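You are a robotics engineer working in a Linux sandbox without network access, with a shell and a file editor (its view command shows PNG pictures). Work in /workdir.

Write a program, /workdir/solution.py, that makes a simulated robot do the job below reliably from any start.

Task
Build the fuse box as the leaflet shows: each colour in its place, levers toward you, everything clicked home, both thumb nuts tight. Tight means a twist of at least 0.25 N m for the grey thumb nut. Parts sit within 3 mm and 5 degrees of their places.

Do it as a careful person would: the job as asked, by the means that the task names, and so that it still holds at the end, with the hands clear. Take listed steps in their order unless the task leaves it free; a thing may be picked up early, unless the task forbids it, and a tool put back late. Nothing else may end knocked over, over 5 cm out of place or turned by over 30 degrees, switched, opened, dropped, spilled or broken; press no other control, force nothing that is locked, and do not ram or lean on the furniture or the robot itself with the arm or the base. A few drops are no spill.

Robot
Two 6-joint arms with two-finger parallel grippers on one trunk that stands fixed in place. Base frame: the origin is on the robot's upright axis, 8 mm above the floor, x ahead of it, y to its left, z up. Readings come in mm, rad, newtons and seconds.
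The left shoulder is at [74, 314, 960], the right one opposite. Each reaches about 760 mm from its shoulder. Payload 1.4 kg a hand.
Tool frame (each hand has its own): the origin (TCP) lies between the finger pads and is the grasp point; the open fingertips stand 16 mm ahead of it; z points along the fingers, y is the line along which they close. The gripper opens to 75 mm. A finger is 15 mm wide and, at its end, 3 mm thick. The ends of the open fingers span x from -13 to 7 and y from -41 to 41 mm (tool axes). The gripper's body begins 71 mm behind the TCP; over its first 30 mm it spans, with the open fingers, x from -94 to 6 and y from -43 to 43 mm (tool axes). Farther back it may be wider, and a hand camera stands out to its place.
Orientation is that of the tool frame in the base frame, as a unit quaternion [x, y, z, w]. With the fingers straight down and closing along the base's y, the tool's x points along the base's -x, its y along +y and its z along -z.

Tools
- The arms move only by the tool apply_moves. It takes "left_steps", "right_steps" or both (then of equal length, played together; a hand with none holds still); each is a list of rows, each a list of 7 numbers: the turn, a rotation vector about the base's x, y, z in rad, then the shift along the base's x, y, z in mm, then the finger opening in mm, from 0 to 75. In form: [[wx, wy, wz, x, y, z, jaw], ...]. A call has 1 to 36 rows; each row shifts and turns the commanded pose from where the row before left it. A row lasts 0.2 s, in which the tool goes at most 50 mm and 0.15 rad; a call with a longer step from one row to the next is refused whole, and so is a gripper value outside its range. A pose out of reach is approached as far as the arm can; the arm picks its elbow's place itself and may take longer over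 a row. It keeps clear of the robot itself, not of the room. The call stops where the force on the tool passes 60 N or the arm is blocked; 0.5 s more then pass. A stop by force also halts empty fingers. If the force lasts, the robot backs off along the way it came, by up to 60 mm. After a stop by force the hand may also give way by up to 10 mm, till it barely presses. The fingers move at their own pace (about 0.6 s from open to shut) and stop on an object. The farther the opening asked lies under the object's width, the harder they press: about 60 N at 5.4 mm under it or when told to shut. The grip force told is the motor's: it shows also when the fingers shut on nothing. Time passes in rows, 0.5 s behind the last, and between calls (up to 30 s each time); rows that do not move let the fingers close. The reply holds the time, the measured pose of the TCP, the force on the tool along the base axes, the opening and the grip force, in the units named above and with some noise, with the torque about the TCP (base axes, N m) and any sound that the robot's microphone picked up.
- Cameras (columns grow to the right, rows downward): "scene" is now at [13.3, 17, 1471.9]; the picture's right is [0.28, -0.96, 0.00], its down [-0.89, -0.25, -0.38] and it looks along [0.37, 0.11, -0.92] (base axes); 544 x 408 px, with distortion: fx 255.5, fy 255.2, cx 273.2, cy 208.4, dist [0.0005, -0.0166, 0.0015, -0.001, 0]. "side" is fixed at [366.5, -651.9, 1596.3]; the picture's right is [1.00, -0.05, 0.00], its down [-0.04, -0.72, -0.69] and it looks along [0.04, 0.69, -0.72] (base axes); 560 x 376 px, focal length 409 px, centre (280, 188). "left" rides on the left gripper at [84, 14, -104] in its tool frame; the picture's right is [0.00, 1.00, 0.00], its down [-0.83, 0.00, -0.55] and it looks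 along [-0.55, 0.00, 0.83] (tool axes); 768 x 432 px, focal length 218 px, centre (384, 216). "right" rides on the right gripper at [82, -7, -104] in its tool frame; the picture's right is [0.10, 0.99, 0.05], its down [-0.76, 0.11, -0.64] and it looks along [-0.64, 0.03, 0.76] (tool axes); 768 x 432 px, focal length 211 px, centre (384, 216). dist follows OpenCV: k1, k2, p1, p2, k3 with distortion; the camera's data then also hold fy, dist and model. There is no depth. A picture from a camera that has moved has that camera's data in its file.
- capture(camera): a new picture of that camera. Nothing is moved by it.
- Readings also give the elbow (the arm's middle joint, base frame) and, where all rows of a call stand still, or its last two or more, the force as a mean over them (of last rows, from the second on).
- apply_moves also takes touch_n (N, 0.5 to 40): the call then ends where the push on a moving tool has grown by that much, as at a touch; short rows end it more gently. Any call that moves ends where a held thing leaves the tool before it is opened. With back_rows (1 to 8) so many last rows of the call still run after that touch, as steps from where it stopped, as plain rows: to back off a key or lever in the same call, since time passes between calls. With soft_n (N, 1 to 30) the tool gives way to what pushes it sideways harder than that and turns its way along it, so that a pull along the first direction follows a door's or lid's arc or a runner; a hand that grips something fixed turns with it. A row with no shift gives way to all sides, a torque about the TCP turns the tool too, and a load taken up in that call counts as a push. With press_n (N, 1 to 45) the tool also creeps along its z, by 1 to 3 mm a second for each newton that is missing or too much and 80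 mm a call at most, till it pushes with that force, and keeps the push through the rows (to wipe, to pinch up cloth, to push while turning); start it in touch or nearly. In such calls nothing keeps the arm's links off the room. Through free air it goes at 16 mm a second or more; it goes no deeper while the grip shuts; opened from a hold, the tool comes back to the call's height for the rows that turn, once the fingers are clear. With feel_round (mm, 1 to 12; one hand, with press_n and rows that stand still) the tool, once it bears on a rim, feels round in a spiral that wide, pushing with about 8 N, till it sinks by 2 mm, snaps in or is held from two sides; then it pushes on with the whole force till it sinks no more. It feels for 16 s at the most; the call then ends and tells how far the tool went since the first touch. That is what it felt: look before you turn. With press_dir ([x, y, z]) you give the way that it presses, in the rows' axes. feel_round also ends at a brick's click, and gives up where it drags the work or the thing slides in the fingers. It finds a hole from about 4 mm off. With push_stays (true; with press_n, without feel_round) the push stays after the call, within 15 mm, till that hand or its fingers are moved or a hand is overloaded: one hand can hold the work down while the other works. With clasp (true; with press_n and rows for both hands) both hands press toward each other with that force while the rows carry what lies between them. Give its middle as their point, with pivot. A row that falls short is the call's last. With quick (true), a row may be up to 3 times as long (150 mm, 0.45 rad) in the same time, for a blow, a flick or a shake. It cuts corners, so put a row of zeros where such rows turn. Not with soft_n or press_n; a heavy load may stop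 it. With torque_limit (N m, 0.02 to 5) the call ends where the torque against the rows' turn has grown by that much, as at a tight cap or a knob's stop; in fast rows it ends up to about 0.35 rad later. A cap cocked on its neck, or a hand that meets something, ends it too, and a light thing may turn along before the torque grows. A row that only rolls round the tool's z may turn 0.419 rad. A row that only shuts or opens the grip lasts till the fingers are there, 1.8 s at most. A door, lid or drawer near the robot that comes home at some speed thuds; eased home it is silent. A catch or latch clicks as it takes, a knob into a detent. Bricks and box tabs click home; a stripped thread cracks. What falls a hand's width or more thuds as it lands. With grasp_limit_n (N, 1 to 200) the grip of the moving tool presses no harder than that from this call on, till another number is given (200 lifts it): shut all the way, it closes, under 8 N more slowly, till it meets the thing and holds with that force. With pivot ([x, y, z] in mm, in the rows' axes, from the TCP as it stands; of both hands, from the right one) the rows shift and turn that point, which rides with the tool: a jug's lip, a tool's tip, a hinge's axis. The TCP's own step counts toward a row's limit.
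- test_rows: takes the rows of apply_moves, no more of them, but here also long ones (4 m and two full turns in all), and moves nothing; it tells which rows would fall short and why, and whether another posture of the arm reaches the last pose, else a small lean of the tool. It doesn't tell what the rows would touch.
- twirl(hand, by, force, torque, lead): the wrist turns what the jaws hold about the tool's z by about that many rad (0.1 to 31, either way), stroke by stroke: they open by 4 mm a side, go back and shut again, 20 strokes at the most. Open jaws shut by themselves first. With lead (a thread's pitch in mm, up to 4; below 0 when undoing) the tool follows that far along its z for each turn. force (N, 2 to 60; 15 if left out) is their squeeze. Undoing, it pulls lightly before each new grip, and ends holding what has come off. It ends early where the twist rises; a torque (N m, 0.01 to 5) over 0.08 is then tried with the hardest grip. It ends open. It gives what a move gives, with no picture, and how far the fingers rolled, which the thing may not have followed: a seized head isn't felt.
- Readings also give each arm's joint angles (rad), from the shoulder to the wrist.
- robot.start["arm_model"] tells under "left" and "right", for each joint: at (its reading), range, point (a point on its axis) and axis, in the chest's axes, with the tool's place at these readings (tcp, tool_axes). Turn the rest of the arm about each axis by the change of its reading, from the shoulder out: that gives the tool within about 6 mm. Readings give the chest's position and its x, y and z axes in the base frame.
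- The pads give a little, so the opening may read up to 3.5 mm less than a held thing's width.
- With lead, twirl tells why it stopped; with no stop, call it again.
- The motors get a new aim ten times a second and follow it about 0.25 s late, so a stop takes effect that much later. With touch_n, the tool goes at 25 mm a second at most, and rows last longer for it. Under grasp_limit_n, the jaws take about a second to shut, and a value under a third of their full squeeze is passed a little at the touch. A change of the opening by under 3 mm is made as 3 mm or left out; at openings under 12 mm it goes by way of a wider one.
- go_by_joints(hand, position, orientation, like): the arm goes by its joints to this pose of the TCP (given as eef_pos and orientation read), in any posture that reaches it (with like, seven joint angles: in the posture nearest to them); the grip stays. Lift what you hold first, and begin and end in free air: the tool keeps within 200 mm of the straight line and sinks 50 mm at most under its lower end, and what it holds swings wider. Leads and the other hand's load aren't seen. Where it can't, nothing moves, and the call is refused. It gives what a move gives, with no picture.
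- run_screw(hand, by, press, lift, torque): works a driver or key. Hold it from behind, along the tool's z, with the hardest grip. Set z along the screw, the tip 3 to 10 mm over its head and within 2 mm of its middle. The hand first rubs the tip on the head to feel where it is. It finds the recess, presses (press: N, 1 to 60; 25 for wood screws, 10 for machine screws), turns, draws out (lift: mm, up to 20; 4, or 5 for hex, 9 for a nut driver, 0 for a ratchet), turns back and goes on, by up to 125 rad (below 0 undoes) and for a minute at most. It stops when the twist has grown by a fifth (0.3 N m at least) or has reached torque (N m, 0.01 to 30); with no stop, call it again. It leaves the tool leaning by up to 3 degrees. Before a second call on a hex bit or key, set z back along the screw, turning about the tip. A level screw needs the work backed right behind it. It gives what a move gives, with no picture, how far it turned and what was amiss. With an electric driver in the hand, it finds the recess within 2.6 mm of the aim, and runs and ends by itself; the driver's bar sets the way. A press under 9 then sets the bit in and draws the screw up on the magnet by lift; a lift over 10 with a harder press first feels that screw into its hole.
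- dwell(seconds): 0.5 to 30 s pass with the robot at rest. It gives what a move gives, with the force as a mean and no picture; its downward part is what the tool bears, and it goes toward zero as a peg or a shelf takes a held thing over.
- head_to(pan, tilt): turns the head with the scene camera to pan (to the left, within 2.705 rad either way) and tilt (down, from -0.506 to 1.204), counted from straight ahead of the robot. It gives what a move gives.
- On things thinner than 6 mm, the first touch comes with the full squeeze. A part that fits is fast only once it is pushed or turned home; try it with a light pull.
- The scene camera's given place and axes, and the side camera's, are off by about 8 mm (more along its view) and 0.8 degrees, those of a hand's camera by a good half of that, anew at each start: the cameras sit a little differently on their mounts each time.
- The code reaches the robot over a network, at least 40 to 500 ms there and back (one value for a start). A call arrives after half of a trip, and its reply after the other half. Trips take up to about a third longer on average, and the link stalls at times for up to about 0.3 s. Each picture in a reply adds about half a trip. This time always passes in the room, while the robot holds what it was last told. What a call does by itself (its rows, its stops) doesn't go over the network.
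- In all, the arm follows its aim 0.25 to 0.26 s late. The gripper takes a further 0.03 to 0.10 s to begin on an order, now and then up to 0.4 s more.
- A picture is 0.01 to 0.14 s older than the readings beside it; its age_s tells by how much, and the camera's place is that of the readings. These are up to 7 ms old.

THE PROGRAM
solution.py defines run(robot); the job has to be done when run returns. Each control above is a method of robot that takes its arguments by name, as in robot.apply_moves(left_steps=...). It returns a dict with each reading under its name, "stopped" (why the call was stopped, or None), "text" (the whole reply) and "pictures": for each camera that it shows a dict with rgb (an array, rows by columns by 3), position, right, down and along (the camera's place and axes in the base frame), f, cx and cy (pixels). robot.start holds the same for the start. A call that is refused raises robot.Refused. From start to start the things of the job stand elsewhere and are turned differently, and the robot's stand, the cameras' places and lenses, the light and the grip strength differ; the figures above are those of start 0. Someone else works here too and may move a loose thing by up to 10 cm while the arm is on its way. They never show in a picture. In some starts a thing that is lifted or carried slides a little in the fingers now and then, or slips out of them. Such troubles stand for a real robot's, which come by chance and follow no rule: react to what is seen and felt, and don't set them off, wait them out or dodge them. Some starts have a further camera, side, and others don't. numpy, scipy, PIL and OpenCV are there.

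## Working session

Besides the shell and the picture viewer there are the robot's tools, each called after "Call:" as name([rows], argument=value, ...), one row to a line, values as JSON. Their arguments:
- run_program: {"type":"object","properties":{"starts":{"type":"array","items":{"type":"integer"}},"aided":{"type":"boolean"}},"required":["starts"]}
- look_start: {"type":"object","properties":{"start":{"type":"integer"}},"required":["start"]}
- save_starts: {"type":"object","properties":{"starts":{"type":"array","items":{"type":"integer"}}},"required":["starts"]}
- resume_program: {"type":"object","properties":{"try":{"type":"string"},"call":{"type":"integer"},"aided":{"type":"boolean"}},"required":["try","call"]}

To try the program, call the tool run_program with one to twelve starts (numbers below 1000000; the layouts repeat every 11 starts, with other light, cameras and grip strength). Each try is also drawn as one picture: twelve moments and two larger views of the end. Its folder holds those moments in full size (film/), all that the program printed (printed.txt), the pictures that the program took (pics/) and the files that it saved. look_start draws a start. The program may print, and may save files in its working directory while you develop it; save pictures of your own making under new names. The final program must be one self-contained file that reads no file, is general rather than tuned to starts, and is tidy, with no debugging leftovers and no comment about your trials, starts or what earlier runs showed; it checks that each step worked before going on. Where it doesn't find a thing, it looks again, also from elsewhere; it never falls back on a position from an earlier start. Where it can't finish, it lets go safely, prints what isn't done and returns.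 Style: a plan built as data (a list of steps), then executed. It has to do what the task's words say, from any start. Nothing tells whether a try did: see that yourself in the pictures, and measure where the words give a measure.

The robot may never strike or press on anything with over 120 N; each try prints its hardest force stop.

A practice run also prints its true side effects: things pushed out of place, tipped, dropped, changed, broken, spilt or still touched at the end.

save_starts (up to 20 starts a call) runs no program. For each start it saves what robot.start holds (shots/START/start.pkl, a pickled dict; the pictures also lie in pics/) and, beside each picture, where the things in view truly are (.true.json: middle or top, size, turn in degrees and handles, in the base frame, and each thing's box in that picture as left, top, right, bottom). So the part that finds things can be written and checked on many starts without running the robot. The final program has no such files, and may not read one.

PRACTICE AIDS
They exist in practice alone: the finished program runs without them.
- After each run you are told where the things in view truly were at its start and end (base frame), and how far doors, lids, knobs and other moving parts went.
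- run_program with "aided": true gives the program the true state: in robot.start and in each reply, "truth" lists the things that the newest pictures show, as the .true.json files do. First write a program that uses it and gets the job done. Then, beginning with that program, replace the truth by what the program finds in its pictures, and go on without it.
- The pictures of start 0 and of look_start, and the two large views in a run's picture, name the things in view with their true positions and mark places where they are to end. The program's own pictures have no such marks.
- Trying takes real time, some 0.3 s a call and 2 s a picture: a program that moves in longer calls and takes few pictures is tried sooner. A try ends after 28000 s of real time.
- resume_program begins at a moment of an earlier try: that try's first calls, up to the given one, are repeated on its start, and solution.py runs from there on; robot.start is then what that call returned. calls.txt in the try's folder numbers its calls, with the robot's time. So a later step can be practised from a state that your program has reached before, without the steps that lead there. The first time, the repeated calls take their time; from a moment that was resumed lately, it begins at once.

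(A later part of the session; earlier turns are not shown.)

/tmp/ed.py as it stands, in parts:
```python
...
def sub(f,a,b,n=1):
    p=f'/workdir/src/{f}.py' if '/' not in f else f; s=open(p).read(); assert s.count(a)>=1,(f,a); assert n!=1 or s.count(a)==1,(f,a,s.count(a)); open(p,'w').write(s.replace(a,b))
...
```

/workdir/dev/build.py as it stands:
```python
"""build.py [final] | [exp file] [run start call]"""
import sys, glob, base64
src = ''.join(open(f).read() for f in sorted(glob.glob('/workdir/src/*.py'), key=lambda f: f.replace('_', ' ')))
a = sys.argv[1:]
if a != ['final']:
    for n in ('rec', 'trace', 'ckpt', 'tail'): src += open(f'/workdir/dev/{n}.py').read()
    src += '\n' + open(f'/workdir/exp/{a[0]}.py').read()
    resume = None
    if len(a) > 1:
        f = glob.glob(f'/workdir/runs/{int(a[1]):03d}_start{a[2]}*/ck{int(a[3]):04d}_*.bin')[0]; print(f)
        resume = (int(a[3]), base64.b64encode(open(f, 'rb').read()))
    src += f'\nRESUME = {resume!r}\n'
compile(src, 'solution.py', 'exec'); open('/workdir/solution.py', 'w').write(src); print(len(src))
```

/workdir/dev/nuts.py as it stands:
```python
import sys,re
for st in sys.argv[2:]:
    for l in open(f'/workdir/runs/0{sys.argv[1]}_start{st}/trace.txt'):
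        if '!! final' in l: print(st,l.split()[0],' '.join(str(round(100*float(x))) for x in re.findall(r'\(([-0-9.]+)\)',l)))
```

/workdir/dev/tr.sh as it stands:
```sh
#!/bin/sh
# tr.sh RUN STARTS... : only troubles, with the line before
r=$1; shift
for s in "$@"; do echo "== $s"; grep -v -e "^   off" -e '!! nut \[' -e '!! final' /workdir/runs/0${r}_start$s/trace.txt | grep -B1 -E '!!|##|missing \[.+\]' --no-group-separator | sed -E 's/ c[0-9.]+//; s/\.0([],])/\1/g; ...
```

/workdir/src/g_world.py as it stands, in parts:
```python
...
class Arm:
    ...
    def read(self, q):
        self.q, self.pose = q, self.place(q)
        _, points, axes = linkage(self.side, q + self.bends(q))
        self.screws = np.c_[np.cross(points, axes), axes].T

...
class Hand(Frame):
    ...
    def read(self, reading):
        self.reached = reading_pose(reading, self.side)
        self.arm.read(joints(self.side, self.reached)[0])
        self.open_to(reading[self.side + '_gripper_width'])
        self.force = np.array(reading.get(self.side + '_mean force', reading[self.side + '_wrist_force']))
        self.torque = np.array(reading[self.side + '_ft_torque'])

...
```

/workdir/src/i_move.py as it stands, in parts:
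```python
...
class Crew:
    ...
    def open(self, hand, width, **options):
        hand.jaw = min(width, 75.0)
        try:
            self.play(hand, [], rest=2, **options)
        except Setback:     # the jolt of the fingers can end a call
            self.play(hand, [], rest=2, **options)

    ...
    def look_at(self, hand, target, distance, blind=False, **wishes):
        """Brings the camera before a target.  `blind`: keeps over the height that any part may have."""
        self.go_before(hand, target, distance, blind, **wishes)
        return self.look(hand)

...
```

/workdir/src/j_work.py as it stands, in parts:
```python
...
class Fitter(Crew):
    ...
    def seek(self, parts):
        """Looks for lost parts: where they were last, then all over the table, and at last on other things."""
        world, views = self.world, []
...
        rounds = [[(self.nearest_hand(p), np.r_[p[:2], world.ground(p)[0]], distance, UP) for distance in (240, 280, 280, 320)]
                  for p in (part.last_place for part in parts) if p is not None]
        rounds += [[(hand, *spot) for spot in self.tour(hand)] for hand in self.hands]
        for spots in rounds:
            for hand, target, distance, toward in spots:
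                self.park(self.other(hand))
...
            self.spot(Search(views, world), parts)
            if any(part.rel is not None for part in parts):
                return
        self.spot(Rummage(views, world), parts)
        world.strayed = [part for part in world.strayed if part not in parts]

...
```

```bash
cd /workdir && cat src/g_world.py src/k_job.py src/a_head.py; cat exp/all.py exp/all2.py
```

```text
# --------------------------------------------------------------------------------------------
# What is where: one Kalman filter over the arms' errors and the poses of all things
# --------------------------------------------------------------------------------------------

STATES = 1 + 2 * 13 + 6 * 27        # the kit's scale, the arms' errors, and the frames' poses


def spread(mm, degrees, level=1.0):
    """Six standard deviations.  A small `level` is for a thing that stays flat on what bears it."""
    return np.array([mm, mm, mm * level, degrees * DEG * level, degrees * DEG * level, degrees * DEG])


class Frame:
    """An uncertain pose, kept relative to whatever carries it."""

    def __init__(self, slot, parent=None, rel=None):
        self.slot, self.parent, self.rel = slot, parent, rel

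    @property
    def pose(self):
        return self.parent.pose @ self.rel if self.parent else self.rel

    def motion(self):
        """How each state moves this frame."""
        J = self.parent.motion() if self.parent else np.zeros((6, STATES))
        J[:, self.slot] += screws(self.pose)
        return J

    def correct(self, change):
        if self.rel is not None:
            self.rel = self.rel @ twist(change[self.slot])


class Thing(Frame):
    """A frame with a shape.  `shown` edge points were looked for last, and the share `support` found."""

    def __init__(self, slot, kind, shape):
        super().__init__(slot)
        self.kind, self.shape, self.shown, self.support = kind, shape, 0, 0.0
        self.last_place = self.grasp = self.hold = self.grip_width = None
        self.doubts = np.zeros(1)       # the log odds of each look-alike of its pose

    @property
    def centre(self):
        return apply(self.pose, self.shape.middle)

    @property
    def seen(self):
        return self.shown >= 12 and self.support >= 0.16


class Arm:
    """An arm whose joints truly stand off their readings, by an offset and by sagging.  Stretched out, it may fall short."""

    def __init__(self, slot, side):
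        self.slot, self.side = slot, side
        self.errors = np.r_[np.zeros(6), 0, 0.08, 0, 0.32, 0.15, 0, 0] * DEG
        self.q = self.pose = self.screws = None

    def bends(self, q):
        return self.errors[:6] + self.errors[6:12] * torques(self.side, q)

    @staticmethod
    def stretch(q):
        return np.exp(-(2 * max(q[2], 0.5) - 1) ** 2)

    def shortfall(self, stretch):
        return shift(-self.errors[12] * stretch, 0, 0)

    def place(self, q):
        return self.shortfall(self.stretch(q)) @ linkage(self.side, q + self.bends(q))[0]

    def read(self, q):
        self.q, self.pose = q, self.place(q)
        _, points, axes = linkage(self.side, q + self.bends(q))
        self.screws = np.c_[np.cross(points, axes), axes].T

    def motion(self):
        J = np.zeros((6, STATES))
        J[:, self.slot] = np.c_[self.screws, self.screws * torques(self.side, self.q), -self.stretch(self.q) * np.eye(6)[0]]
        return J

    def correct(self, change):
        self.errors = self.errors + change[self.slot]
        self.read(self.q)


class Hand(Frame):
    """The true tool frame of an arm, with its camera and its fingers."""

    def __init__(self, world, side, start):
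        super().__init__(world.claim(), Arm(world.claim(13), side), np.eye(4))
        self.side, self.arm, self.width = side, self.parent, None
        self.mount = inv(reading_pose(start, side)) @ View(start['pictures'][side]).told
        self.camera = Frame(world.claim(), self, self.mount)
        self.fingers = Thing(world.claim(), 'fingers', None)
        self.fingers.parent, self.fingers.rel = self, np.eye(4)
        self.gain, self.palette = np.ones(3, np.float32), np.array(list(PAINTS.values()), np.float32)
        self.read(start)
        self.looked_from, self.aim, self.jaw = self.arm.q, self.reached, 75.0

    def read(self, reading):
        self.reached = reading_pose(reading, self.side)
        self.arm.read(joints(self.side, self.reached)[0])
        self.open_to(reading[self.side + '_gripper_width'])
        self.force = np.array(reading.get(self.side + '_mean force', reading[self.side + '_wrist_force']))
        self.torque = np.array(reading[self.side + '_ft_torque'])

    def open_to(self, width):
        if self.width is None or abs(width - self.width) > 0.05:
            self.width = width
            self.fingers.shape, self.palm = Shape(fingers_model(width, range(3))), Shape(palm_model(width))

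    def reach(self, T):
        """The joint readings that put the tool truly at these poses, and the margin of reach."""
        arm, q = self.arm, self.arm.q
        if T.ndim > 2:
            return joints(self.side, arm.shortfall(-1) @ T, arm.bends(STRETCHED))
        for _ in range(4):
            q, margin = joints(self.side, arm.shortfall(-arm.stretch(q)) @ T @ inv(self.rel), arm.bends(q))
        return q, margin

    def items(self):
        return [(self.fingers.shape, self.pose), (self.palm, self.pose)]


def reading_pose(reading, side):
    return pose(Rotation.from_quat(reading[side + '_orientation']).as_matrix(), reading[side + '_eef_pos'])


def remember(objects):
    """A function that sets the objects' attributes back to what they are now."""
    saved = [(each, dict(vars(each))) for each in objects]

    def recall():
        for each, attributes in saved:
            vars(each).update(attributes)

    return recall


class World:
    def __init__(self, start):
        self.scale, self.cov, self.claimed = 1.0, np.zeros((STATES, STATES)), 1
        self.hands = {side: Hand(self, side, start) for side in SIDES}
        self.chance = np.random.default_rng(0)
        self.table, self.trunk = Shape(table_model()), Shape(trunk_model())
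        self.leaflet, self.leaflet_rel = Shape(leaflet_model(230, 'unknown')), shift(-45, 238, TABLE_Z)
        self.things = [Thing(self.claim(), name, Shape(kind.solids))
                       for name, kind in KINDS.items() for _ in range(kind.count)]
        self.board, self.base, *self.parts = self.things
        self.strayed = []       # parts that have been lost from sight and not yet been looked for

    def claim(self, count=6):
        self.claimed += count
        return slice(self.claimed - count, self.claimed)

    def doubt(self):
        """Keeps the estimates, but trusts them no more than at first."""
        deviations = np.zeros(STATES)
        deviations[0] = 0.03
        for hand in self.hands.values():
            deviations[hand.arm.slot] = *np.radians([2, 1, 1, 2.5, 2, 2.5, 0, 0.04, 0.08, 0.1, 0.3, 0]), 5
            deviations[hand.camera.slot] = spread(3.5, 0.5)
        for thing in self.known():
            deviations[thing.slot] = spread(0.5, 0.3)
        deviations[self.board.slot] = spread(20, 3) * [1, 1, 0.6, 0, 0, 1]
        deviations[self.base.slot] = spread(1.5, 1, 0.05)
        self.cov = np.diag(deviations ** 2)

    def known(self):
        return [thing for thing in self.things if thing.rel is not None]

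    def kit_shapes(self):
        return [self.base.shape, self.board.shape, self.table]

    def scenery(self):
        return [(self.trunk, np.eye(4)), (self.table, self.board.pose), (self.leaflet, self.board.pose @ self.leaflet_rel)]

    def held_by(self, hand):
        return next((part for part in self.known() if part.parent is hand), None)

    def items(self, without=()):
        """What stands and lies about, as shapes with poses."""
        resting = [thing for thing in self.known() if thing not in without and not isinstance(thing.parent, Hand)]
        return [(thing.shape, thing.pose) for thing in resting] + self.scenery()

    def moving_items(self):
        held = [part for part in self.known() if isinstance(part.parent, Hand)]
        return [(part.shape, part.pose) for part in held] + [item for hand in self.hands.values() for item in hand.items()]

    def relief(self, without=(), extra=()):
        return Relief([*self.items(without), *extra], self.board.pose @ turn('z', rotvec(self.base.rel)[2] / DEG))

    def unknown(self, height):
        """An item that stands for parts, up to this height, whose places are not known."""
        return Shape([block(600, 330, (0, height), 'unknown')]), self.board.pose

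    def ground(self, points):
        """The height of the board or table under points, and whether they are over the open table."""
        x, y, _ = apply(inv(self.board.pose), points).T / self.scale
        on_board = (abs(x) < BOARD_X) & (y > BOARD_Y[0]) & (y < BOARD_Y[1])
        level = self.board.pose[2, 3] + np.where(on_board, BOARD_Z * self.scale, TABLE_Z)
        return level, (x > -620) & (x < 560) & (points[..., 0] > 200) & (y < np.where(abs(x + 45) < 245, 255, 330))

    def put(self, thing, T, parent, deviations, about=None):
        """Gives a thing a new pose and carrier."""
        thing.parent, thing.rel = parent, inv(parent.pose) @ T if parent else T
        self.strayed = [part for part in self.strayed if part is not thing]
        self.cov[thing.slot] = self.cov[:, thing.slot] = 0
        self.loosen(thing, deviations, about)

    def lose(self, thing):
        thing.last_place = thing.centre
        self.strayed.append(thing)
        thing.parent = thing.rel = None
        self.cov[thing.slot] = self.cov[:, thing.slot] = 0

    def loosen(self, frame, deviations, about=None):
        """Allows for a motion along and about the axes of `about` (by default upright, at its centre)."""
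        A = screws(inv(frame.pose) @ (shift(frame.centre) if about is None else about)) * deviations
        self.cov[frame.slot, frame.slot] += A @ A.T

    def fade(self, frame, usual, keep, play, about=None):
        """Keeps only a share of what is known of how a frame stands off its usual pose, within its play."""
        frame.rel = nudge(usual, keep * gap(usual, frame.rel))
        self.cov[frame.slot] *= keep
        self.cov[:, frame.slot] *= keep
        self.loosen(frame, play * np.sqrt(1 - keep ** 2), about)

    def relative_motion(self, frame, other):
        return screws(inv(frame.pose)) @ (frame.motion() - other.motion())

    def frames(self):
        return [frame for hand in self.hands.values() for frame in (hand.arm, hand, hand.camera)] + self.things

    def correct(self, change):
        for frame in self.frames():
            frame.correct(change)
        if change[0]:
            self.scale *= np.exp(change[0])
            for thing in self.things:
                thing.shape = Shape(KINDS[thing.kind].solids, self.scale)

    def fix_scale(self):
        self.cov -= np.outer(self.cov[0], self.cov[0]) / self.cov[0, 0]
        self.cov[0] = self.cov[:, 0] = 0

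    def enter(self, hand, view):
        """Puts the hand where it took the view.  What is unexplained of its pose fades as it moves."""
        hand.arm.read(joints(hand.side, view.told @ inv(hand.mount))[0])
        for each in self.hands.values():
            keep = 0.95 * np.exp(-np.linalg.norm(each.arm.q - each.looked_from) / 0.6)
            self.fade(each, np.eye(4), keep, spread(0.6, 0.2), each.pose @ shift(WRIST))
            each.looked_from = each.arm.q
        view.pose = hand.camera.pose

    def assume(self, hand, thing, T):
        """Shifts the estimates so that the hand's camera has the thing about where T appears now."""
        J = self.relative_motion(thing, hand.camera)
        S = J @ self.cov @ J.T + np.diag(spread(3, 3, 5) ** 2)
        self.correct(self.cov @ J.T @ np.linalg.solve(S, gap(np.eye(4), inv(thing.pose) @ T)))

    def take_bearings(self, hand, view):
        """Corrects a hand by the board alone, if it is much farther off than was to be expected."""
        edges = Edges(Drawing(view, self.items() + self.moving_items()), 0, 3)
        if len(edges.points) > 100 and edges.trust.max(1).mean() < 0.2:
            self.loosen(hand, spread(3, 0.6), hand.pose @ shift(WRIST))
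            self.observe(hand, view, self.things[1:])

    def catch_up(self, view, thing):
        """Follows a thing that has slid with all that it carries, on what bears it or between the fingers."""
        group = [each for each in self.known() if thing in (each, each.parent)]
        others = [item for item in self.items(group) + self.moving_items() if item[0] is not thing.shape]
        shape = Shape([(*apply(inv(thing.pose) @ each.pose, np.array(rings)), paint)
                       for each in group for *rings, paint in each.shape.solids])
        if isinstance(thing.parent, Hand):
            slide = min(10, 0.25 * thing.shape.radius)
            about, steps = thing.parent.pose @ shift(PAD_MIDDLE), np.array([slide, 0, slide, 0, 25 * DEG, 0])
        else:
            about, steps = shift(thing.centre), np.array([16, 16, 0, 0, 0, 14 / thing.shape.radius])

        def edges(T, reach):
            item = shape, T
            return Edges(Drawing(view, [item] + others, view.window([item], 8)), 0, reach)

        def fitted(T, rounds):
            for size, reach in rounds:
                found = edges(T, reach)
                if len(found.points) < 20:
                    return T, 0.0, 0
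                T = T @ twist(found.likeliest(T, (screws(inv(T) @ about) * steps * size)[:, steps > 0]))
            A, found = screws(inv(T) @ about) * spread(1.2, 1.2), edges(T, 3)
            return T, adjust([[found]], [T], np.zeros(6), A @ A.T)[2][0], len(found.points)

        near, stayed, before = fitted(thing.pose, [(0.12, 4)])
        far, slid, after = fitted(thing.pose, [(1, 28), (0.3, 10)])
        better = slid > max(1.15 * stayed + 0.02, 0.22) and slid * after > 1.1 * stayed * before + (shape.radius / 25) ** 2
        if better and max(apart(near, far)) > 1.5:
            thing.rel = inv(thing.parent.pose) @ far
            self.loosen(thing, steps * 0.15, about)

    def calibrate(self, hand, view):
        """Observes while the arm may be far off: tries the fit from several guesses, and keeps the best if it is good."""
        J, fits = self.relative_motion(self.board, hand.camera), []
        ways = self.cov @ J.T @ np.linalg.inv(np.linalg.cholesky(J @ self.cov @ J.T)).T
        count = int(np.clip(2 * np.linalg.norm(J[:3] @ ways) - 5, 0, 20))
        view.own = self.moving_items()
        undo = remember([self, view, *self.frames()])
        for guess in np.vstack([np.zeros(6), self.chance.normal(size=(count, 6)) * 1.3]):
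            self.observe(hand, view, start=ways @ guess)
            found, sought = np.sum([(thing.support * thing.shown, thing.shown + 20) for thing in self.known()], axis=0)
            fits.append((found / sought, remember([self, view, *self.frames()])))
            if found > 0.45 * sought:
                return
            undo()
        max(fits + [(0.2, undo)], key=lambda fit: fit[0])[1]()

    def observe(self, hand, view, ignored=(), start=0.0):
        """Fits all that the view shows to its edges, from a `start`ing change on, and corrects the estimates by that."""
        moved, things = np.zeros(STATES) + start, [hand.fingers] + self.known()
        self.correct(moved)
        others = [(hand.palm, hand.pose)] + self.scenery()
        others += [item for other in self.hands.values() if other is not hand for item in other.items()]
        for limit in (12, 10, 8, 6, 4, 3):
            view.pose, others[0] = hand.camera.pose, (hand.palm, hand.pose)
            drawing = Drawing(view, [(thing.shape, thing.pose) for thing in things] + others)
            sights = {thing: self._sight(hand, thing, drawing, i, limit) for i, thing in enumerate(things)}
            used = [thing for thing in things if thing.shown >= 12 and thing not in ignored]
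            while used:
                J = np.vstack([sights[thing][0] for thing in used])
                S = J @ self.cov @ J.T + np.diag(np.tile(spread(0.2, 0.15) ** 2, len(used)))
                x, information, support = adjust([[sights[t][1]] for t in used], [t.pose for t in used], -J @ moved, S)
                for thing, share in zip(used, support):
                    thing.support = share
                if all(thing.seen for thing in used) or abs(x).max() > 8:
                    break
                used = [thing for thing in used if thing.seen]
            if not used:
                self.correct(-moved)
                break
            change = self.cov @ J.T @ np.linalg.solve(S, x + J @ moved) - moved
            self.correct(change)
            moved += change
            if abs(x.reshape(-1, 6) * [1, 1, 1, 50, 50, 50]).max() < 1.2:
                break
        if used:
            gain = J.T @ information @ np.linalg.solve(np.eye(len(S)) + S @ information, J)
            self.cov = self.cov - self.cov @ (gain + gain.T) / 2 @ self.cov
        view.pose, view.own = hand.camera.pose, self.moving_items()

    def _sight(self, hand, thing, drawing, index, limit):
        """How the states move a thing in the picture, and its edges, sought as far off as it may be."""
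        J = self.relative_motion(thing, hand.camera)
        eye = apply(inv(thing.pose), drawing.view.pose[:3, 3])
        if thing is not hand.fingers:
            J[:3, 0] = eye
        variance = np.diag(J @ self.cov @ J.T)
        doubt = np.sqrt(variance[:3].max() + variance[3:].max() * min(thing.shape.radius, 150) ** 2)
        edges = Edges(drawing, index, int(np.clip(2 + 2.5 * doubt * drawing.view.f / np.linalg.norm(eye), 3, limit)))
        thing.shown, thing.support = len(edges.points), 0.0
        return J, edges


# --------------------------------------------------------------------------------------------
# The job
# --------------------------------------------------------------------------------------------

@dataclass(frozen=True)
class Step:
    kind: str
    place: tuple            # in the box
    entry: float            # the height over its place at which the part is lined up
    abuts: bool = False     # whether it has to slide down along a neighbour on its left
    release: float = 0.0    # the height at which it is let go, if the fingers cannot follow it down
    push: tuple = None      # the point on it where fingertips can push it home
    snaps: bool = False     # whether it clicks when it is home
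    proud: float = 1.6      # how high it may stand before that push without being caught on a rim
    on: str = None          # the fitted part that bears it, if that has some play
    hinders: str = None     # parts that it might shut in, and that are moved out of its lee first
    thread: float = 0.0     # the height from which it is screwed down


def device_step(kind, slot, entry=8):
    return Step(kind, (slot * PITCH, 0, 6.2), entry, abuts=True, push=(0, 3, 64), snaps=True, proud=4.5)


PLAN = [
    Step('grommet', (-43.5, 80.25, 5), 20, release=8, push=(0, 0, 16.2)),
    Step('grommet', (43.5, 80.25, 5), 20, release=8, push=(0, 0, 16.2)),
    Step('earth bar', (0, EARTH_Y, 15.8), 12, push=(0, 0, 15), snaps=True, proud=3.5),
    device_step('switch', -4.5),
    *[device_step(colour, slot) for slot, colour in enumerate(ROW[:-1], -3)],
    device_step(ROW[-1], 5, entry=22),
    Step('brown busbar', (0, -39.1, 48.8), 9, push=(0, 0, 11)),
    Step('blue busbar', (0, 39.1, 48.8), 9, push=(0, 0, 11)),
    Step('cover', (0, 0, 22.3), 19, push=(0, -30, 42.9), hinders='nut'),
    Step('strip', (0, STRIP_Y, 65.2), 5, push=(0, 0, 9.8), snaps=True, proud=4.5, on='cover'),
    Step('nut', (-STUD_X, STUD_Y, 65.2), 16, release=7, thread=7),
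    Step('nut', (STUD_X, STUD_Y, 65.2), 16, release=7, thread=7),
]


def run(robot):
    fitter, steps = Fitter(robot), list(PLAN)
    try:
        fitter.find_kit()
        fitter.survey()
        while steps and fitter.bring(steps[0]):
            steps.pop(0)
        fitter.withdraw()
    except Setback as trouble:
        print(trouble)
    print('Not fitted: ' + ', '.join(step.kind for step in steps) if steps else 'The fuse box is built.')
"""Builds the fuse box shown on the leaflet with a two-armed robot.

Every thing is known as a solid model.  Models are drawn as a camera would see them and fitted
to the edges in its pictures, which gives the things' poses and corrects the arms' own readings.
The job is a list of steps (PLAN).  For each step a route of grasps is searched that brings the
part from where it lies to its place; the route is carried out by sight and touch, and checked.

Lengths are in mm.  A pose is a 4 x 4 matrix in the robot's base frame.
"""
import itertools
import re
from contextlib import contextmanager, nullcontext, suppress
from dataclasses import dataclass
from functools import cache, cached_property

import cv2
import numpy as np
from scipy.ndimage import gaussian_filter
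from scipy.spatial.distance import cdist
from scipy.spatial.transform import Rotation



class Setback(Exception):
    """An action did not work out; the step looks again and tries anew."""
def experiment(F):
    for step in PLAN:
        if step in F.fitted.values(): continue
        if not F.bring(step):
            say('failed', step.kind, F.robot.n)
            if any(F.world.held_by(h) for h in F.hands) or step.kind == 'cover': break
    F.withdraw()
def experiment(F):
    again = int(F.world.scale * 1e5) % 26
    log('resurvey at', again)
    for k, step in enumerate(PLAN):
        if step in F.fitted.values(): continue
        if k == again:
            try:
                F.withdraw(); F.survey()
                log('missing', [p.kind for p in F.world.parts if p.rel is None], f'scale {F.world.scale:.3f}')
            except Setback as e:
                print('resurvey', e)
        if not F.bring(step):
            say('failed', step.kind, F.robot.n)
            if any(F.world.held_by(h) for h in F.hands) or step.kind == 'cover': break
    F.withdraw()
```

```bash
cd /workdir && cat dev/ed.py && python3 - <<'E'
exec(open('dev/ed.py').read())
sub('j_work', """                views.append(self.look_at(hand, target, distance, TALLEST, toward=toward, unlike=views))
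""", """                views.append(self.look_at(hand, target, distance, TALLEST, toward=toward + slant, unlike=views))
""")
sub('j_work', """        world, views = self.world, []
        rounds = [[(self""", """        world, views = self.world, []
        slant = world.chance.normal(size=3) * [0.2, 0.2, 0]     # so that each search sees other glints and shadows
        rounds = [[(self""")
E
tail -c 200 src/a_head.py | cat -A | tail -12; head -c 300 src/b_geom.py
```

```text
import re
def sub(f,a,b,n=1):
    p=f'/workdir/src/{f}.py' if '/' not in f else f; s=open(p).read(); assert s.count(a)>=1,(f,a); assert n!=1 or s.count(a)==1,(f,a,s.count(a)); open(p,'w').write(s.replace(a,b))
def fn(f,name,new):
    """replaces a def (method or function) by name; new='' deletes it"""
    p=f'/workdir/src/{f}.py' if '/' not in f else f; L=open(p).read().split('\n')
    i=[k for k,l in enumerate(L) if re.match(r'\s*(def|class) '+name+r'\b',l)]; assert len(i)==1,(name,i); i=i[0]
    ind=len(L[i])-len(L[i].lstrip()); j=i+1
    while j<len(L) and (not L[j].strip() or len(L[j])-len(L[j].lstrip())>ind): j+=1
    if new:
        while not L[j-1].strip(): j-=1
    open(p,'w').write('\n'.join(L[:i]+(new.strip('\n').split('\n') if new else [])+L[j:]))
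an_filter$
from scipy.spatial.distance import cdist$
from scipy.spatial.transform import Rotation$
$
$
$
class Setback(Exception):$
    """An action did not work out; the step looks again and tries anew."""$

# --------------------------------------------------------------------------------------------
# Poses and solids
# --------------------------------------------------------------------------------------------

UP = np.array([0.0, 0.0, 1.0])
DEG = np.pi / 180


def unit(v):
    return v / np.maximum
```

```bash
cd /workdir && python3 - <<'E'
exec(open('dev/ed.py').read())
sub('a_head', "import Rotation\n\n\n\nclass", "import Rotation\n\n\nclass")
s=open('src/b_geom.py').read()
if not s.startswith('\n\n'): open('src/b_geom.py','w').write('\n'+s)
E
grep -n "slant" src/j_work.py | head -3; rm -rf bak/src_14; cp -r src bak/src_14; python3 dev/build.py all; sed -n 18,32p solution.py
```

```text
36:        slant = world.chance.normal(size=3) * [0.2, 0.2, 0]     # so that each search sees other glints and shadows
43:                views.append(self.look_at(hand, target, distance, TALLEST, toward=toward + slant, unlike=views))
185:        """Levers off what clings to a finger, by setting the fingers on the ground at another slant."""
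159719
from scipy.ndimage import gaussian_filter
from scipy.spatial.distance import cdist
from scipy.spatial.transform import Rotation


class Setback(Exception):
    """An action did not work out; the step looks again and tries anew."""


# --------------------------------------------------------------------------------------------
# Poses and solids
# --------------------------------------------------------------------------------------------

UP = np.array([0.0, 0.0, 1.0])
DEG = np.pi / 180
```

Call:
run_program(starts=[87,91,93,90,94,97,95], aided=true)

```text
start 87: the program ran to its end; ended at 3059 s after 1465 calls; force stops 0; side effects: none; picture: runs/031_start87/film.png
truly, at the start (base frame, mm): cable grommet middle [419.0, -306.0, 756.0], turned -95.0 degrees; cable grommet middle [390.0, -174.0, 752.0], turned -147.0 degrees; brown comb busbar middle [634.0, 53.0, 757.0], turned 78.0 degrees; blue comb busbar middle [686.0, 35.0, 761.0], turned -87.0 degrees; fuse box cover middle [628.0, -257.0, 777.0], turned 93.0 degrees; green earth bar middle [440.0, -174.0, 755.0], turned -76.0 degrees; residual current switch middle [634.0, 414.0, 765.0], turned -96.0 degrees; twenty amp breaker middle [411.0, 396.0, 783.0], turned -89.0 degrees; sixteen amp breaker middle [526.0, 360.0, 783.0], turned 72.0 degrees; ten amp breaker middle [427.0, 313.0, 782.0], turned -97.0 degrees; sixteen amp breaker middle [565.0, 247.0, 783.0], turned -69.0 degrees; twenty amp breaker middle [565.0, 308.0, 783.0], turned -72.0 degrees; ten amp breaker middle [413.0, 361.0, 782.0], turned 89.0 degrees; sixteen amp breaker middle [553.0, 197.0, 783.0], turned -97.0 degrees; two amp breaker middle [428.0, 253.0, 782.0], turned 93.0 degrees; night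 rate contactor middle [446.0, 204.0, 781.0], turned -57.0 degrees
truly, at the end (base frame, mm): cable grommet middle [588.0, -16.0, 764.0], turned -87.0 degrees; cable grommet middle [582.0, 74.0, 764.0], turned -87.0 degrees; brown comb busbar middle [462.0, 21.0, 803.0], turned 93.0 degrees; blue comb busbar middle [543.0, 26.0, 803.0], turned -87.0 degrees; fuse box cover middle [504.0, 26.0, 803.0], turned -87.0 degrees; green earth bar middle [440.0, 21.0, 775.0], turned -87.0 degrees; residual current switch middle [498.0, 104.0, 794.0], turned -86.0 degrees; twenty amp breaker middle [504.0, 6.0, 793.0], turned -87.0 degrees; sixteen amp breaker middle [501.0, 60.0, 793.0], turned -87.0 degrees; ten amp breaker middle [505.0, -12.0, 792.0], turned -87.0 degrees; sixteen amp breaker middle [503.0, 24.0, 793.0], turned -86.0 degrees; twenty amp breaker middle [500.0, 78.0, 793.0], turned -86.0 degrees; ten amp breaker middle [502.0, 42.0, 792.0], turned -86.0 degrees; sixteen amp breaker middle [506.0, -29.0, 793.0], turned -86.0 degrees; two amp breaker middle [507.0, -47.0, 792.0], turned -87.0 degrees; night rate contactor middle [508.0, -65.0, 791.0], turned -87.0 degrees
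calls 1466 cpu 392

start 91: the program ran to its end; ended at 2897 s after 1633 calls; force stops 0; side effects: none; picture: runs/031_start91/film.png
truly, at the start (base frame, mm): cable grommet middle [361.0, -408.0, 751.0], turned -108.0 degrees; cable grommet middle [482.0, -541.0, 743.0], turned 160.0 degrees; brown comb busbar middle [634.0, -120.0, 757.0], turned -100.0 degrees; blue comb busbar middle [658.0, -143.0, 746.0], turned 80.0 degrees; fuse box cover middle [555.0, -375.0, 771.0], turned 79.0 degrees; green earth bar middle [374.0, -330.0, 749.0], turned 168.0 degrees; residual current switch middle [740.0, 267.0, 760.0], turned 111.0 degrees; twenty amp breaker middle [592.0, 111.0, 777.0], turned -88.0 degrees; sixteen amp breaker middle [502.0, 209.0, 777.0], turned 97.0 degrees; ten amp breaker middle [510.0, 291.0, 776.0], turned -107.0 degrees; sixteen amp breaker middle [499.0, 175.0, 777.0], turned -86.0 degrees; twenty amp breaker middle [598.0, 161.0, 777.0], turned 68.0 degrees; ten amp breaker middle [503.0, 136.0, 776.0], turned -80.0 degrees; sixteen amp breaker middle [482.0, 60.0, 777.0], turned -112.0 degrees; two amp breaker middle [609.0, 55.0, 776.0], turned -69.0 degrees; night rate contactor middle [616.0, 221.0, 775.0], turned 98.0 degrees
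truly, at the end (base frame, mm): cable grommet middle [593.0, -64.0, 759.0], turned -99.0 degrees; cable grommet middle [579.0, -148.0, 759.0], turned -99.0 degrees; brown comb busbar middle [471.0, -89.0, 796.0], turned -99.0 degrees; blue comb busbar middle [547.0, -100.0, 796.0], turned 81.0 degrees; fuse box cover middle [510.0, -95.0, 796.0], turned -99.0 degrees; green earth bar middle [451.0, -85.0, 769.0], turned 81.0 degrees; residual current switch middle [521.0, -19.0, 787.0], turned -99.0 degrees; twenty amp breaker middle [506.0, -111.0, 787.0], turned -99.0 degrees; sixteen amp breaker middle [501.0, -144.0, 786.0], turned -99.0 degrees; ten amp breaker middle [512.0, -78.0, 786.0], turned -99.0 degrees; sixteen amp breaker middle [509.0, -94.0, 786.0], turned -99.0 degrees; twenty amp breaker middle [517.0, -44.0, 787.0], turned -99.0 degrees; ten amp breaker middle [504.0, -128.0, 786.0], turned -99.0 degrees; sixteen amp breaker middle [514.0, -61.0, 786.0], turned -99.0 degrees; two amp breaker middle [499.0, -161.0, 785.0], turned -99.0 degrees; night rate contactor middle [496.0, -178.0, 785.0], turned -99.0 degrees
calls 1634 cpu 343

start 93: the program ran to its end; ended at 3156 s after 1733 calls; force stops 0; side effects: none; picture: runs/031_start93/film.png
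truly, at the start (base frame, mm): cable grommet middle [357.0, -424.0, 753.0], turned -65.0 degrees; cable grommet middle [392.0, -522.0, 751.0], turned -64.0 degrees; brown comb busbar middle [632.0, -94.0, 748.0], turned 80.0 degrees; blue comb busbar middle [677.0, -143.0, 746.0], turned -103.0 degrees; fuse box cover middle [534.0, -397.0, 773.0], turned 79.0 degrees; green earth bar middle [364.0, -316.0, 752.0], turned -68.0 degrees; residual current switch middle [650.0, 247.0, 761.0], turned 60.0 degrees; twenty amp breaker middle [454.0, 107.0, 779.0], turned -103.0 degrees; sixteen amp breaker middle [570.0, 175.0, 778.0], turned 95.0 degrees; ten amp breaker middle [485.0, 248.0, 778.0], turned 93.0 degrees; sixteen amp breaker middle [461.0, 146.0, 778.0], turned -116.0 degrees; twenty amp breaker middle [542.0, 21.0, 779.0], turned 71.0 degrees; ten amp breaker middle [470.0, 192.0, 778.0], turned -100.0 degrees; sixteen amp breaker middle [442.0, 37.0, 778.0], turned -115.0 degrees; two amp breaker middle [557.0, 128.0, 777.0], turned -101.0 degrees; night rate contactor middle [548.0, 78.0, 777.0], turned 72.0 degrees
truly, at the end (base frame, mm): cable grommet middle [557.0, -92.0, 761.0], turned -99.0 degrees; cable grommet middle [543.0, -175.0, 761.0], turned 80.0 degrees; brown comb busbar middle [437.0, -115.0, 797.0], turned -99.0 degrees; blue comb busbar middle [512.0, -127.0, 797.0], turned -99.0 degrees; fuse box cover middle [476.0, -121.0, 797.0], turned -99.0 degrees; green earth bar middle [417.0, -112.0, 771.0], turned 81.0 degrees; residual current switch middle [486.0, -47.0, 789.0], turned -100.0 degrees; twenty amp breaker middle [482.0, -72.0, 788.0], turned -100.0 degrees; sixteen amp breaker middle [466.0, -171.0, 788.0], turned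 -100.0 degrees; ten amp breaker middle [469.0, -154.0, 787.0], turned -100.0 degrees; sixteen amp breaker middle [474.0, -121.0, 788.0], turned -100.0 degrees; twenty amp breaker middle [472.0, -138.0, 788.0], turned -100.0 degrees; ten amp breaker middle [477.0, -105.0, 787.0], turned -100.0 degrees; sixteen amp breaker middle [480.0, -88.0, 788.0], turned -100.0 degrees; two amp breaker middle [463.0, -187.0, 787.0], turned -100.0 degrees; night rate contactor middle [461.0, -204.0, 786.0], turned -99.0 degrees
calls 1734 cpu 456

start 90: the program ran to its end; ended at 2613 s after 1334 calls; force stops 0; side effects: none; picture: runs/031_start90/film.png
truly, at the start (base frame, mm): cable grommet middle [475.0, -156.0, 755.0], turned -104.0 degrees; cable grommet middle [452.0, -276.0, 755.0], turned -90.0 degrees; brown comb busbar middle [594.0, 171.0, 761.0], turned -77.0 degrees; blue comb busbar middle [533.0, 405.0, 749.0], turned 107.0 degrees; fuse box cover middle [614.0, -104.0, 776.0], turned 99.0 degrees; green earth bar middle [428.0, -102.0, 754.0], turned 94.0 degrees; residual current switch middle [506.0, 566.0, 764.0], turned 114.0 degrees; twenty amp breaker middle [455.0, 365.0, 782.0], turned -41.0 degrees; sixteen amp breaker middle [426.0, 493.0, 782.0], turned 113.0 degrees; ten amp breaker middle [472.0, 324.0, 781.0], turned -38.0 degrees; sixteen amp breaker middle [324.0, 453.0, 782.0], turned 103.0 degrees; twenty amp breaker middle [314.0, 485.0, 782.0], turned -72.0 degrees; ten amp breaker middle [363.0, 296.0, 781.0], turned -59.0 degrees; sixteen amp breaker middle [448.0, 423.0, 782.0], turned 117.0 degrees; two amp breaker middle [362.0, 364.0, 781.0], turned 92.0 degrees; night rate contactor middle [335.0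, 405.0, 780.0], turned 102.0 degrees
truly, at the end (base frame, mm): cable grommet middle [529.0, 215.0, 763.0], turned -80.0 degrees; cable grommet middle [545.0, 128.0, 763.0], turned -80.0 degrees; brown comb busbar middle [417.0, 149.0, 802.0], turned 101.0 degrees; blue comb busbar middle [495.0, 163.0, 802.0], turned -79.0 degrees; fuse box cover middle [456.0, 158.0, 802.0], turned -80.0 degrees; green earth bar middle [395.0, 145.0, 774.0], turned 101.0 degrees; residual current switch middle [441.0, 235.0, 793.0], turned -79.0 degrees; twenty amp breaker middle [446.0, 209.0, 792.0], turned -79.0 degrees; sixteen amp breaker middle [456.0, 156.0, 792.0], turned -79.0 degrees; ten amp breaker middle [462.0, 121.0, 791.0], turned -79.0 degrees; sixteen amp breaker middle [466.0, 104.0, 792.0], turned -79.0 degrees; twenty amp breaker middle [459.0, 139.0, 792.0], turned -79.0 degrees; ten amp breaker middle [453.0, 174.0, 791.0], turned -79.0 degrees; sixteen amp breaker middle [449.0, 191.0, 792.0], turned -79.0 degrees; two amp breaker middle [469.0, 86.0, 791.0], turned -79.0 degrees; night rate contactor middle [472.0, 69.0, 790.0], turned -80.0 degrees
calls 1335 cpu 217

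start 94: the program ran to its end; ended at 3006 s after 1415 calls; force stops 0; side effects: none; picture: runs/031_start94/film.png
truly, at the start (base frame, mm): cable grommet middle [470.0, -217.0, 750.0], turned 25.0 degrees; cable grommet middle [501.0, -328.0, 750.0], turned -145.0 degrees; brown comb busbar middle [641.0, 88.0, 754.0], turned 93.0 degrees; blue comb busbar middle [682.0, 110.0, 756.0], turned -79.0 degrees; fuse box cover middle [665.0, -181.0, 771.0], turned 99.0 degrees; green earth bar middle [465.0, -131.0, 749.0], turned -58.0 degrees; residual current switch middle [601.0, 426.0, 759.0], turned -17.0 degrees; twenty amp breaker middle [366.0, 446.0, 778.0], turned 104.0 degrees; sixteen amp breaker middle [418.0, 239.0, 777.0], turned -115.0 degrees; ten amp breaker middle [522.0, 362.0, 777.0], turned 82.0 degrees; sixteen amp breaker middle [515.0, 256.0, 777.0], turned 110.0 degrees; twenty amp breaker middle [464.0, 406.0, 778.0], turned -82.0 degrees; ten amp breaker middle [512.0, 315.0, 777.0], turned 101.0 degrees; sixteen amp breaker middle [412.0, 290.0, 777.0], turned -87.0 degrees; two amp breaker middle [387.0, 334.0, 776.0], turned 120.0 degrees; night rate contactor middle [344.0, 373.0, 750.0], turned -173.0 degrees
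truly, at the end (base frame, mm): cable grommet middle [588.0, 46.0, 758.0], turned 101.0 degrees; cable grommet middle [570.0, 134.0, 758.0], turned -79.0 degrees; brown comb busbar middle [459.0, 66.0, 798.0], turned -79.0 degrees; blue comb busbar middle [538.0, 82.0, 798.0], turned -79.0 degrees; fuse box cover middle [500.0, 75.0, 797.0], turned -79.0 degrees; green earth bar middle [437.0, 62.0, 769.0], turned 101.0 degrees; residual current switch middle [483.0, 153.0, 788.0], turned -79.0 degrees; twenty amp breaker middle [488.0, 127.0, 788.0], turned -78.0 degrees; sixteen amp breaker middle [498.0, 74.0, 787.0], turned -78.0 degrees; ten amp breaker middle [495.0, 92.0, 787.0], turned -78.0 degrees; sixteen amp breaker middle [509.0, 22.0, 787.0], turned -78.0 degrees; twenty amp breaker middle [502.0, 57.0, 788.0], turned -78.0 degrees; ten amp breaker middle [505.0, 39.0, 787.0], turned -78.0 degrees; sixteen amp breaker middle [491.0, 109.0, 787.0], turned -78.0 degrees; two amp breaker middle [512.0, 4.0, 786.0], turned -79.0 degrees; night rate contactor middle [516.0, -13.0, 786.0], turned -79.0 degrees
calls 1416 cpu 231

start 97: the program ran to its end; ended at 2677 s after 1396 calls; force stops 0; side effects: none; picture: runs/031_start97/film.png
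truly, at the start (base frame, mm): cable grommet middle [460.0, -110.0, 749.0], turned -40.0 degrees; cable grommet middle [460.0, -175.0, 749.0], turned -36.0 degrees; brown comb busbar middle [628.0, 208.0, 744.0], turned -75.0 degrees; blue comb busbar middle [690.0, 208.0, 739.0], turned -83.0 degrees; fuse box cover middle [634.0, -35.0, 769.0], turned 101.0 degrees; green earth bar middle [457.0, -30.0, 748.0], turned 102.0 degrees; residual current switch middle [567.0, 587.0, 757.0], turned 179.0 degrees; twenty amp breaker middle [502.0, 445.0, 775.0], turned -78.0 degrees; sixteen amp breaker middle [387.0, 358.0, 775.0], turned -87.0 degrees; ten amp breaker middle [485.0, 486.0, 774.0], turned -97.0 degrees; sixteen amp breaker middle [494.0, 383.0, 775.0], turned -56.0 degrees; twenty amp breaker middle [372.0, 482.0, 775.0], turned -81.0 degrees; ten amp breaker middle [392.0, 423.0, 774.0], turned 78.0 degrees; sixteen amp breaker middle [365.0, 512.0, 775.0], turned -82.0 degrees; two amp breaker middle [359.0, 571.0, 774.0], turned 113.0 degrees; night rate contactor middle [463.0, 537.0, 773.0], turned 104.0 degrees
truly, at the end (base frame, mm): cable grommet middle [548.0, 274.0, 756.0], turned -80.0 degrees; cable grommet middle [562.0, 191.0, 756.0], turned 100.0 degrees; brown comb busbar middle [441.0, 212.0, 794.0], turned 100.0 degrees; blue comb busbar middle [516.0, 226.0, 794.0], turned -80.0 degrees; fuse box cover middle [479.0, 220.0, 794.0], turned -80.0 degrees; green earth bar middle [420.0, 208.0, 767.0], turned 101.0 degrees; residual current switch middle [465.0, 293.0, 785.0], turned -79.0 degrees; twenty amp breaker middle [482.0, 202.0, 784.0], turned -80.0 degrees; sixteen amp breaker middle [472.0, 252.0, 784.0], turned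 -80.0 degrees; ten amp breaker middle [485.0, 185.0, 783.0], turned -80.0 degrees; sixteen amp breaker middle [488.0, 169.0, 784.0], turned -80.0 degrees; twenty amp breaker middle [469.0, 268.0, 784.0], turned -80.0 degrees; ten amp breaker middle [475.0, 235.0, 783.0], turned -80.0 degrees; sixteen amp breaker middle [478.0, 219.0, 784.0], turned -80.0 degrees; two amp breaker middle [491.0, 152.0, 783.0], turned -79.0 degrees; night rate contactor middle [494.0, 135.0, 783.0], turned -79.0 degrees
calls 1397 cpu 380

start 95: the program ran to its end; ended at 2195 s after 1255 calls; force stops 0; side effects: none; picture: runs/031_start95/film.png
truly, at the start (base frame, mm): cable grommet middle [393.0, -257.0, 753.0], turned -164.0 degrees; cable grommet middle [483.0, -413.0, 745.0], turned 161.0 degrees; brown comb busbar middle [599.0, 19.0, 758.0], turned -88.0 degrees; blue comb busbar middle [701.0, -106.0, 739.0], turned 93.0 degrees; fuse box cover middle [582.0, -243.0, 773.0], turned 95.0 degrees; green earth bar middle [384.0, -212.0, 750.0], turned 44.0 degrees; residual current switch middle [609.0, 402.0, 761.0], turned 106.0 degrees; twenty amp breaker middle [406.0, 241.0, 779.0], turned 79.0 degrees; sixteen amp breaker middle [399.0, 332.0, 778.0], turned 107.0 degrees; ten amp breaker middle [416.0, 380.0, 778.0], turned 107.0 degrees; sixteen amp breaker middle [533.0, 232.0, 778.0], turned -88.0 degrees; twenty amp breaker middle [408.0, 278.0, 779.0], turned -88.0 degrees; ten amp breaker middle [412.0, 168.0, 778.0], turned -93.0 degrees; sixteen amp breaker middle [534.0, 266.0, 778.0], turned 90.0 degrees; two amp breaker middle [509.0, 190.0, 777.0], turned -71.0 degrees; night rate contactor middle [527.0, 329.0, 777.0],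 turned -72.0 degrees
truly, at the end (base frame, mm): cable grommet middle [555.0, 55.0, 760.0], turned -89.0 degrees; cable grommet middle [555.0, -29.0, 760.0], turned 90.0 degrees; brown comb busbar middle [441.0, 14.0, 797.0], turned -90.0 degrees; blue comb busbar middle [515.0, 13.0, 797.0], turned 90.0 degrees; fuse box cover middle [478.0, 14.0, 797.0], turned -90.0 degrees; green earth bar middle [419.0, 13.0, 771.0], turned 90.0 degrees; residual current switch middle [478.0, 88.0, 789.0], turned -90.0 degrees; twenty amp breaker middle [478.0, -4.0, 788.0], turned -90.0 degrees; sixteen amp breaker middle [478.0, -37.0, 788.0], turned -89.0 degrees; ten amp breaker middle [478.0, -20.0, 787.0], turned -90.0 degrees; sixteen amp breaker middle [478.0, 47.0, 788.0], turned -89.0 degrees; twenty amp breaker middle [478.0, 63.0, 788.0], turned -90.0 degrees; ten amp breaker middle [478.0, 30.0, 787.0], turned -90.0 degrees; sixteen amp breaker middle [478.0, 13.0, 788.0], turned -90.0 degrees; two amp breaker middle [478.0, -54.0, 787.0], turned -89.0 degrees; night rate contactor middle [478.0, -70.0, 786.0], turned -89.0 degrees
calls 1256 cpu 317
```

```bash
cd /workdir; N=60 W=120 dev/tr.sh 31 87 91 93 90 94 97 95; python3 dev/nuts.py 31 87 91 93 90 94 97 95; ls runs/031_start87 | grep -v ck | head -20; head -5 runs/031_start87/calls.txt; df -h . | tail -1
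```

```text
== 87
[444] red fit
[446] !! red has slid in the fingers
[713] brown busbar pick l at[0,0,10] yy z[0.3,0,-1] sk20 lean16
[724] !! fingers do not get round the brown busbar
[724] brown busbar pick l at[0,0,10] yy z[-0.3,0,-1] sk-20 lean16
[726] !! brown busbar is not where it was
[734] brown busbar drag l from[-20,143,-0] by[-15,15,0] turn22 at[-62,5,5] lean34
[746] !! brown busbar is not where it was
[754] brown busbar drag l from[-18,149,-0] by[-30,10,0] turn22 at[30,6,10] lean34
[764] !! brown busbar is not as it seemed
[977] cover pick r at[116,-12,54] yx z[0,-0.7,-0.7] sk0 lean45
[980] !! cover is not where it was
[1292] nut fit
## calls 1466 cpu 392
== 91
[96] grommet pick r at[0,0,10] yy z[0.5,0,-0.9] sk0 lean30
[106] !! fingers do not get round the grommet
[374] blue fit
[376] !! blue has slid in the fingers
[778] green pick l at[-5,0,52] yy z[0.7,0,-0.7] sk0 lean45
[781] !! green is not where it was
[1482] nut fit
## calls 1634 cpu 343
== 93
[892] blue busbar pick r at[0,0,8] yy z[0.3,0,-1] sk-27 lean15
[894] !! blue busbar is not as it seemed
[894] blue busbar pick r at[0,0,1] yy z[0.3,0,1] sk-27 lean15
[904] !! fingers do not get round the blue busbar
[904] blue busbar pick r at[22,0,3] yy z[0.3,0,1] sk-27 lean15
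[906] !! blue busbar is not where it was
[924] blue busbar drag l from[-157,202,-6] by[-200,-0,0] turn0 at[66,6,6] lean49
[936] !! blue busbar is not as it seemed
[936] blue busbar drag l from[-336,194,-5] by[-160,0,0] turn0 at[60,6,8] lean49
[939] !! blue busbar is not where it was
[984] blue busbar drag l from[-281,211,-5] by[-0,5,0] turn-10 at[73,7,3] lean44
[996] !! blue busbar is not where it was
[1033] blue busbar drag l from[-480,215,-8] by[-0,-200,0] turn0 at[-17,5,9] lean53
[1044] !! blue busbar is not as it seemed
[1142] cover fit
[1302] !! left arm fell short
[1600] nut fit
## calls 1734 cpu 456
== 90
[955] nut fit
[1082] !! stopped in row 17 (left hand): the held thing left the tool
[1147] nut fit
## calls 1335 cpu 217
== 94
[42] grommet pick l at[0,0,19] yx z[0,-0.7,-0.7] sk0 lean45
[45] !! grommet is not where it was
[198] switch pick l at[12,0,55] yy z[-0.8,0,-0.6] sk0 lean38
[208] !! fingers do not get round the switch
[208] switch pick l at[0,0,55] yy z[-0.7,0,-0.7] sk0 lean45
[215] !! fingers do not get round the switch
[215] switch pick l at[12,0,55] yy z[-0.6,0,-0.8] sk0 lean53
[217] !! switch is not where it was
[1214] nut fit
## calls 1416 cpu 231
== 97
[688] brown busbar lay [331,-21]
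[689] !! stopped in row 7 (left hand): the held thing left the tool
[689] !! brown busbar has slipped out
[791] blue busbar drag l from[-156,209,-4] by[-200,-0,0] turn0 at[-19,4,8] lean32
[802] !! blue busbar is not as it seemed
[812] blue busbar drag l from[-501,218,-8] by[0,-200,0] turn0 at[-20,6,13] lean48
[823] !! blue busbar is not where it was
[831] blue busbar drag l from[-498,214,-8] by[0,-200,0] turn0 at[-3,6,13] lean48
[842] !! blue busbar is not where it was
[850] blue busbar drag l from[-498,206,-8] by[0,-200,0] turn0 at[-3,6,13] lean48
[861] !! blue busbar is not where it was
[1260] nut fit
## calls 1397 cpu 380
== 95
[869] strip pick r at[0,0,10] yy z[-0.3,0,-1] sk0 lean15
[871] !! strip is not where it was
[1093] nut fit
## calls 1256 cpu 317
87 [1275] 13 25 41 38 23 40 38 30 40 48 46 50
87 [1458] 30 29 29 9 14 10 27 19 28 34 30 37 48 44 49 55
91 [1437] 17 23 21 26 27 41 40 30 40 43 44 46 50
91 [1626] 25 21 27 24 33 31 35 39 39 44 44 43 51
93 [1553] 15 26 27 42 28 29 42 62 48
93 [1726] 26 25 29 31 33 30 34 37 34 35 36 36 36 37 43 42 48 48
90 [1125] 33 30 28 30 35 28 34 39 33 31 49 39 41 47 37 48 46 44 54
90 [1329] 14 15 20 22 26 33 38 46 43 54
94 [1195] 32 41 42 48 53
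94 [1408] 29 9 17 24 34 43 32 34 37 43 49 47 52
97 [1243] 17 22 29 30 30 37 30 31 41 42 41 41 40 45 44 42 50
97 [1391] 5 17 18 32 17 36 27 29 42 44 43 51
95 [1075] 23 31 27 32 33 31 33 32 31 30 41 39 39 54 37 46 43
95 [1248] 12 17 24 22 21 20 22 23 29 30 32 33 38 26 43 44 44 46 49
calls.txt
film
film.png
log00.pkl
log01.pkl
log02.pkl
log03.pkl
log04.pkl
pics
printed.txt
solution.py
trace.txt
1 2.4 s apply_moves
2 5.7 s apply_moves
3 6.1 s capture
4 11.5 s apply_moves
5 11.9 s capture
/dev/vda        252G   18G   64G  22% /
```

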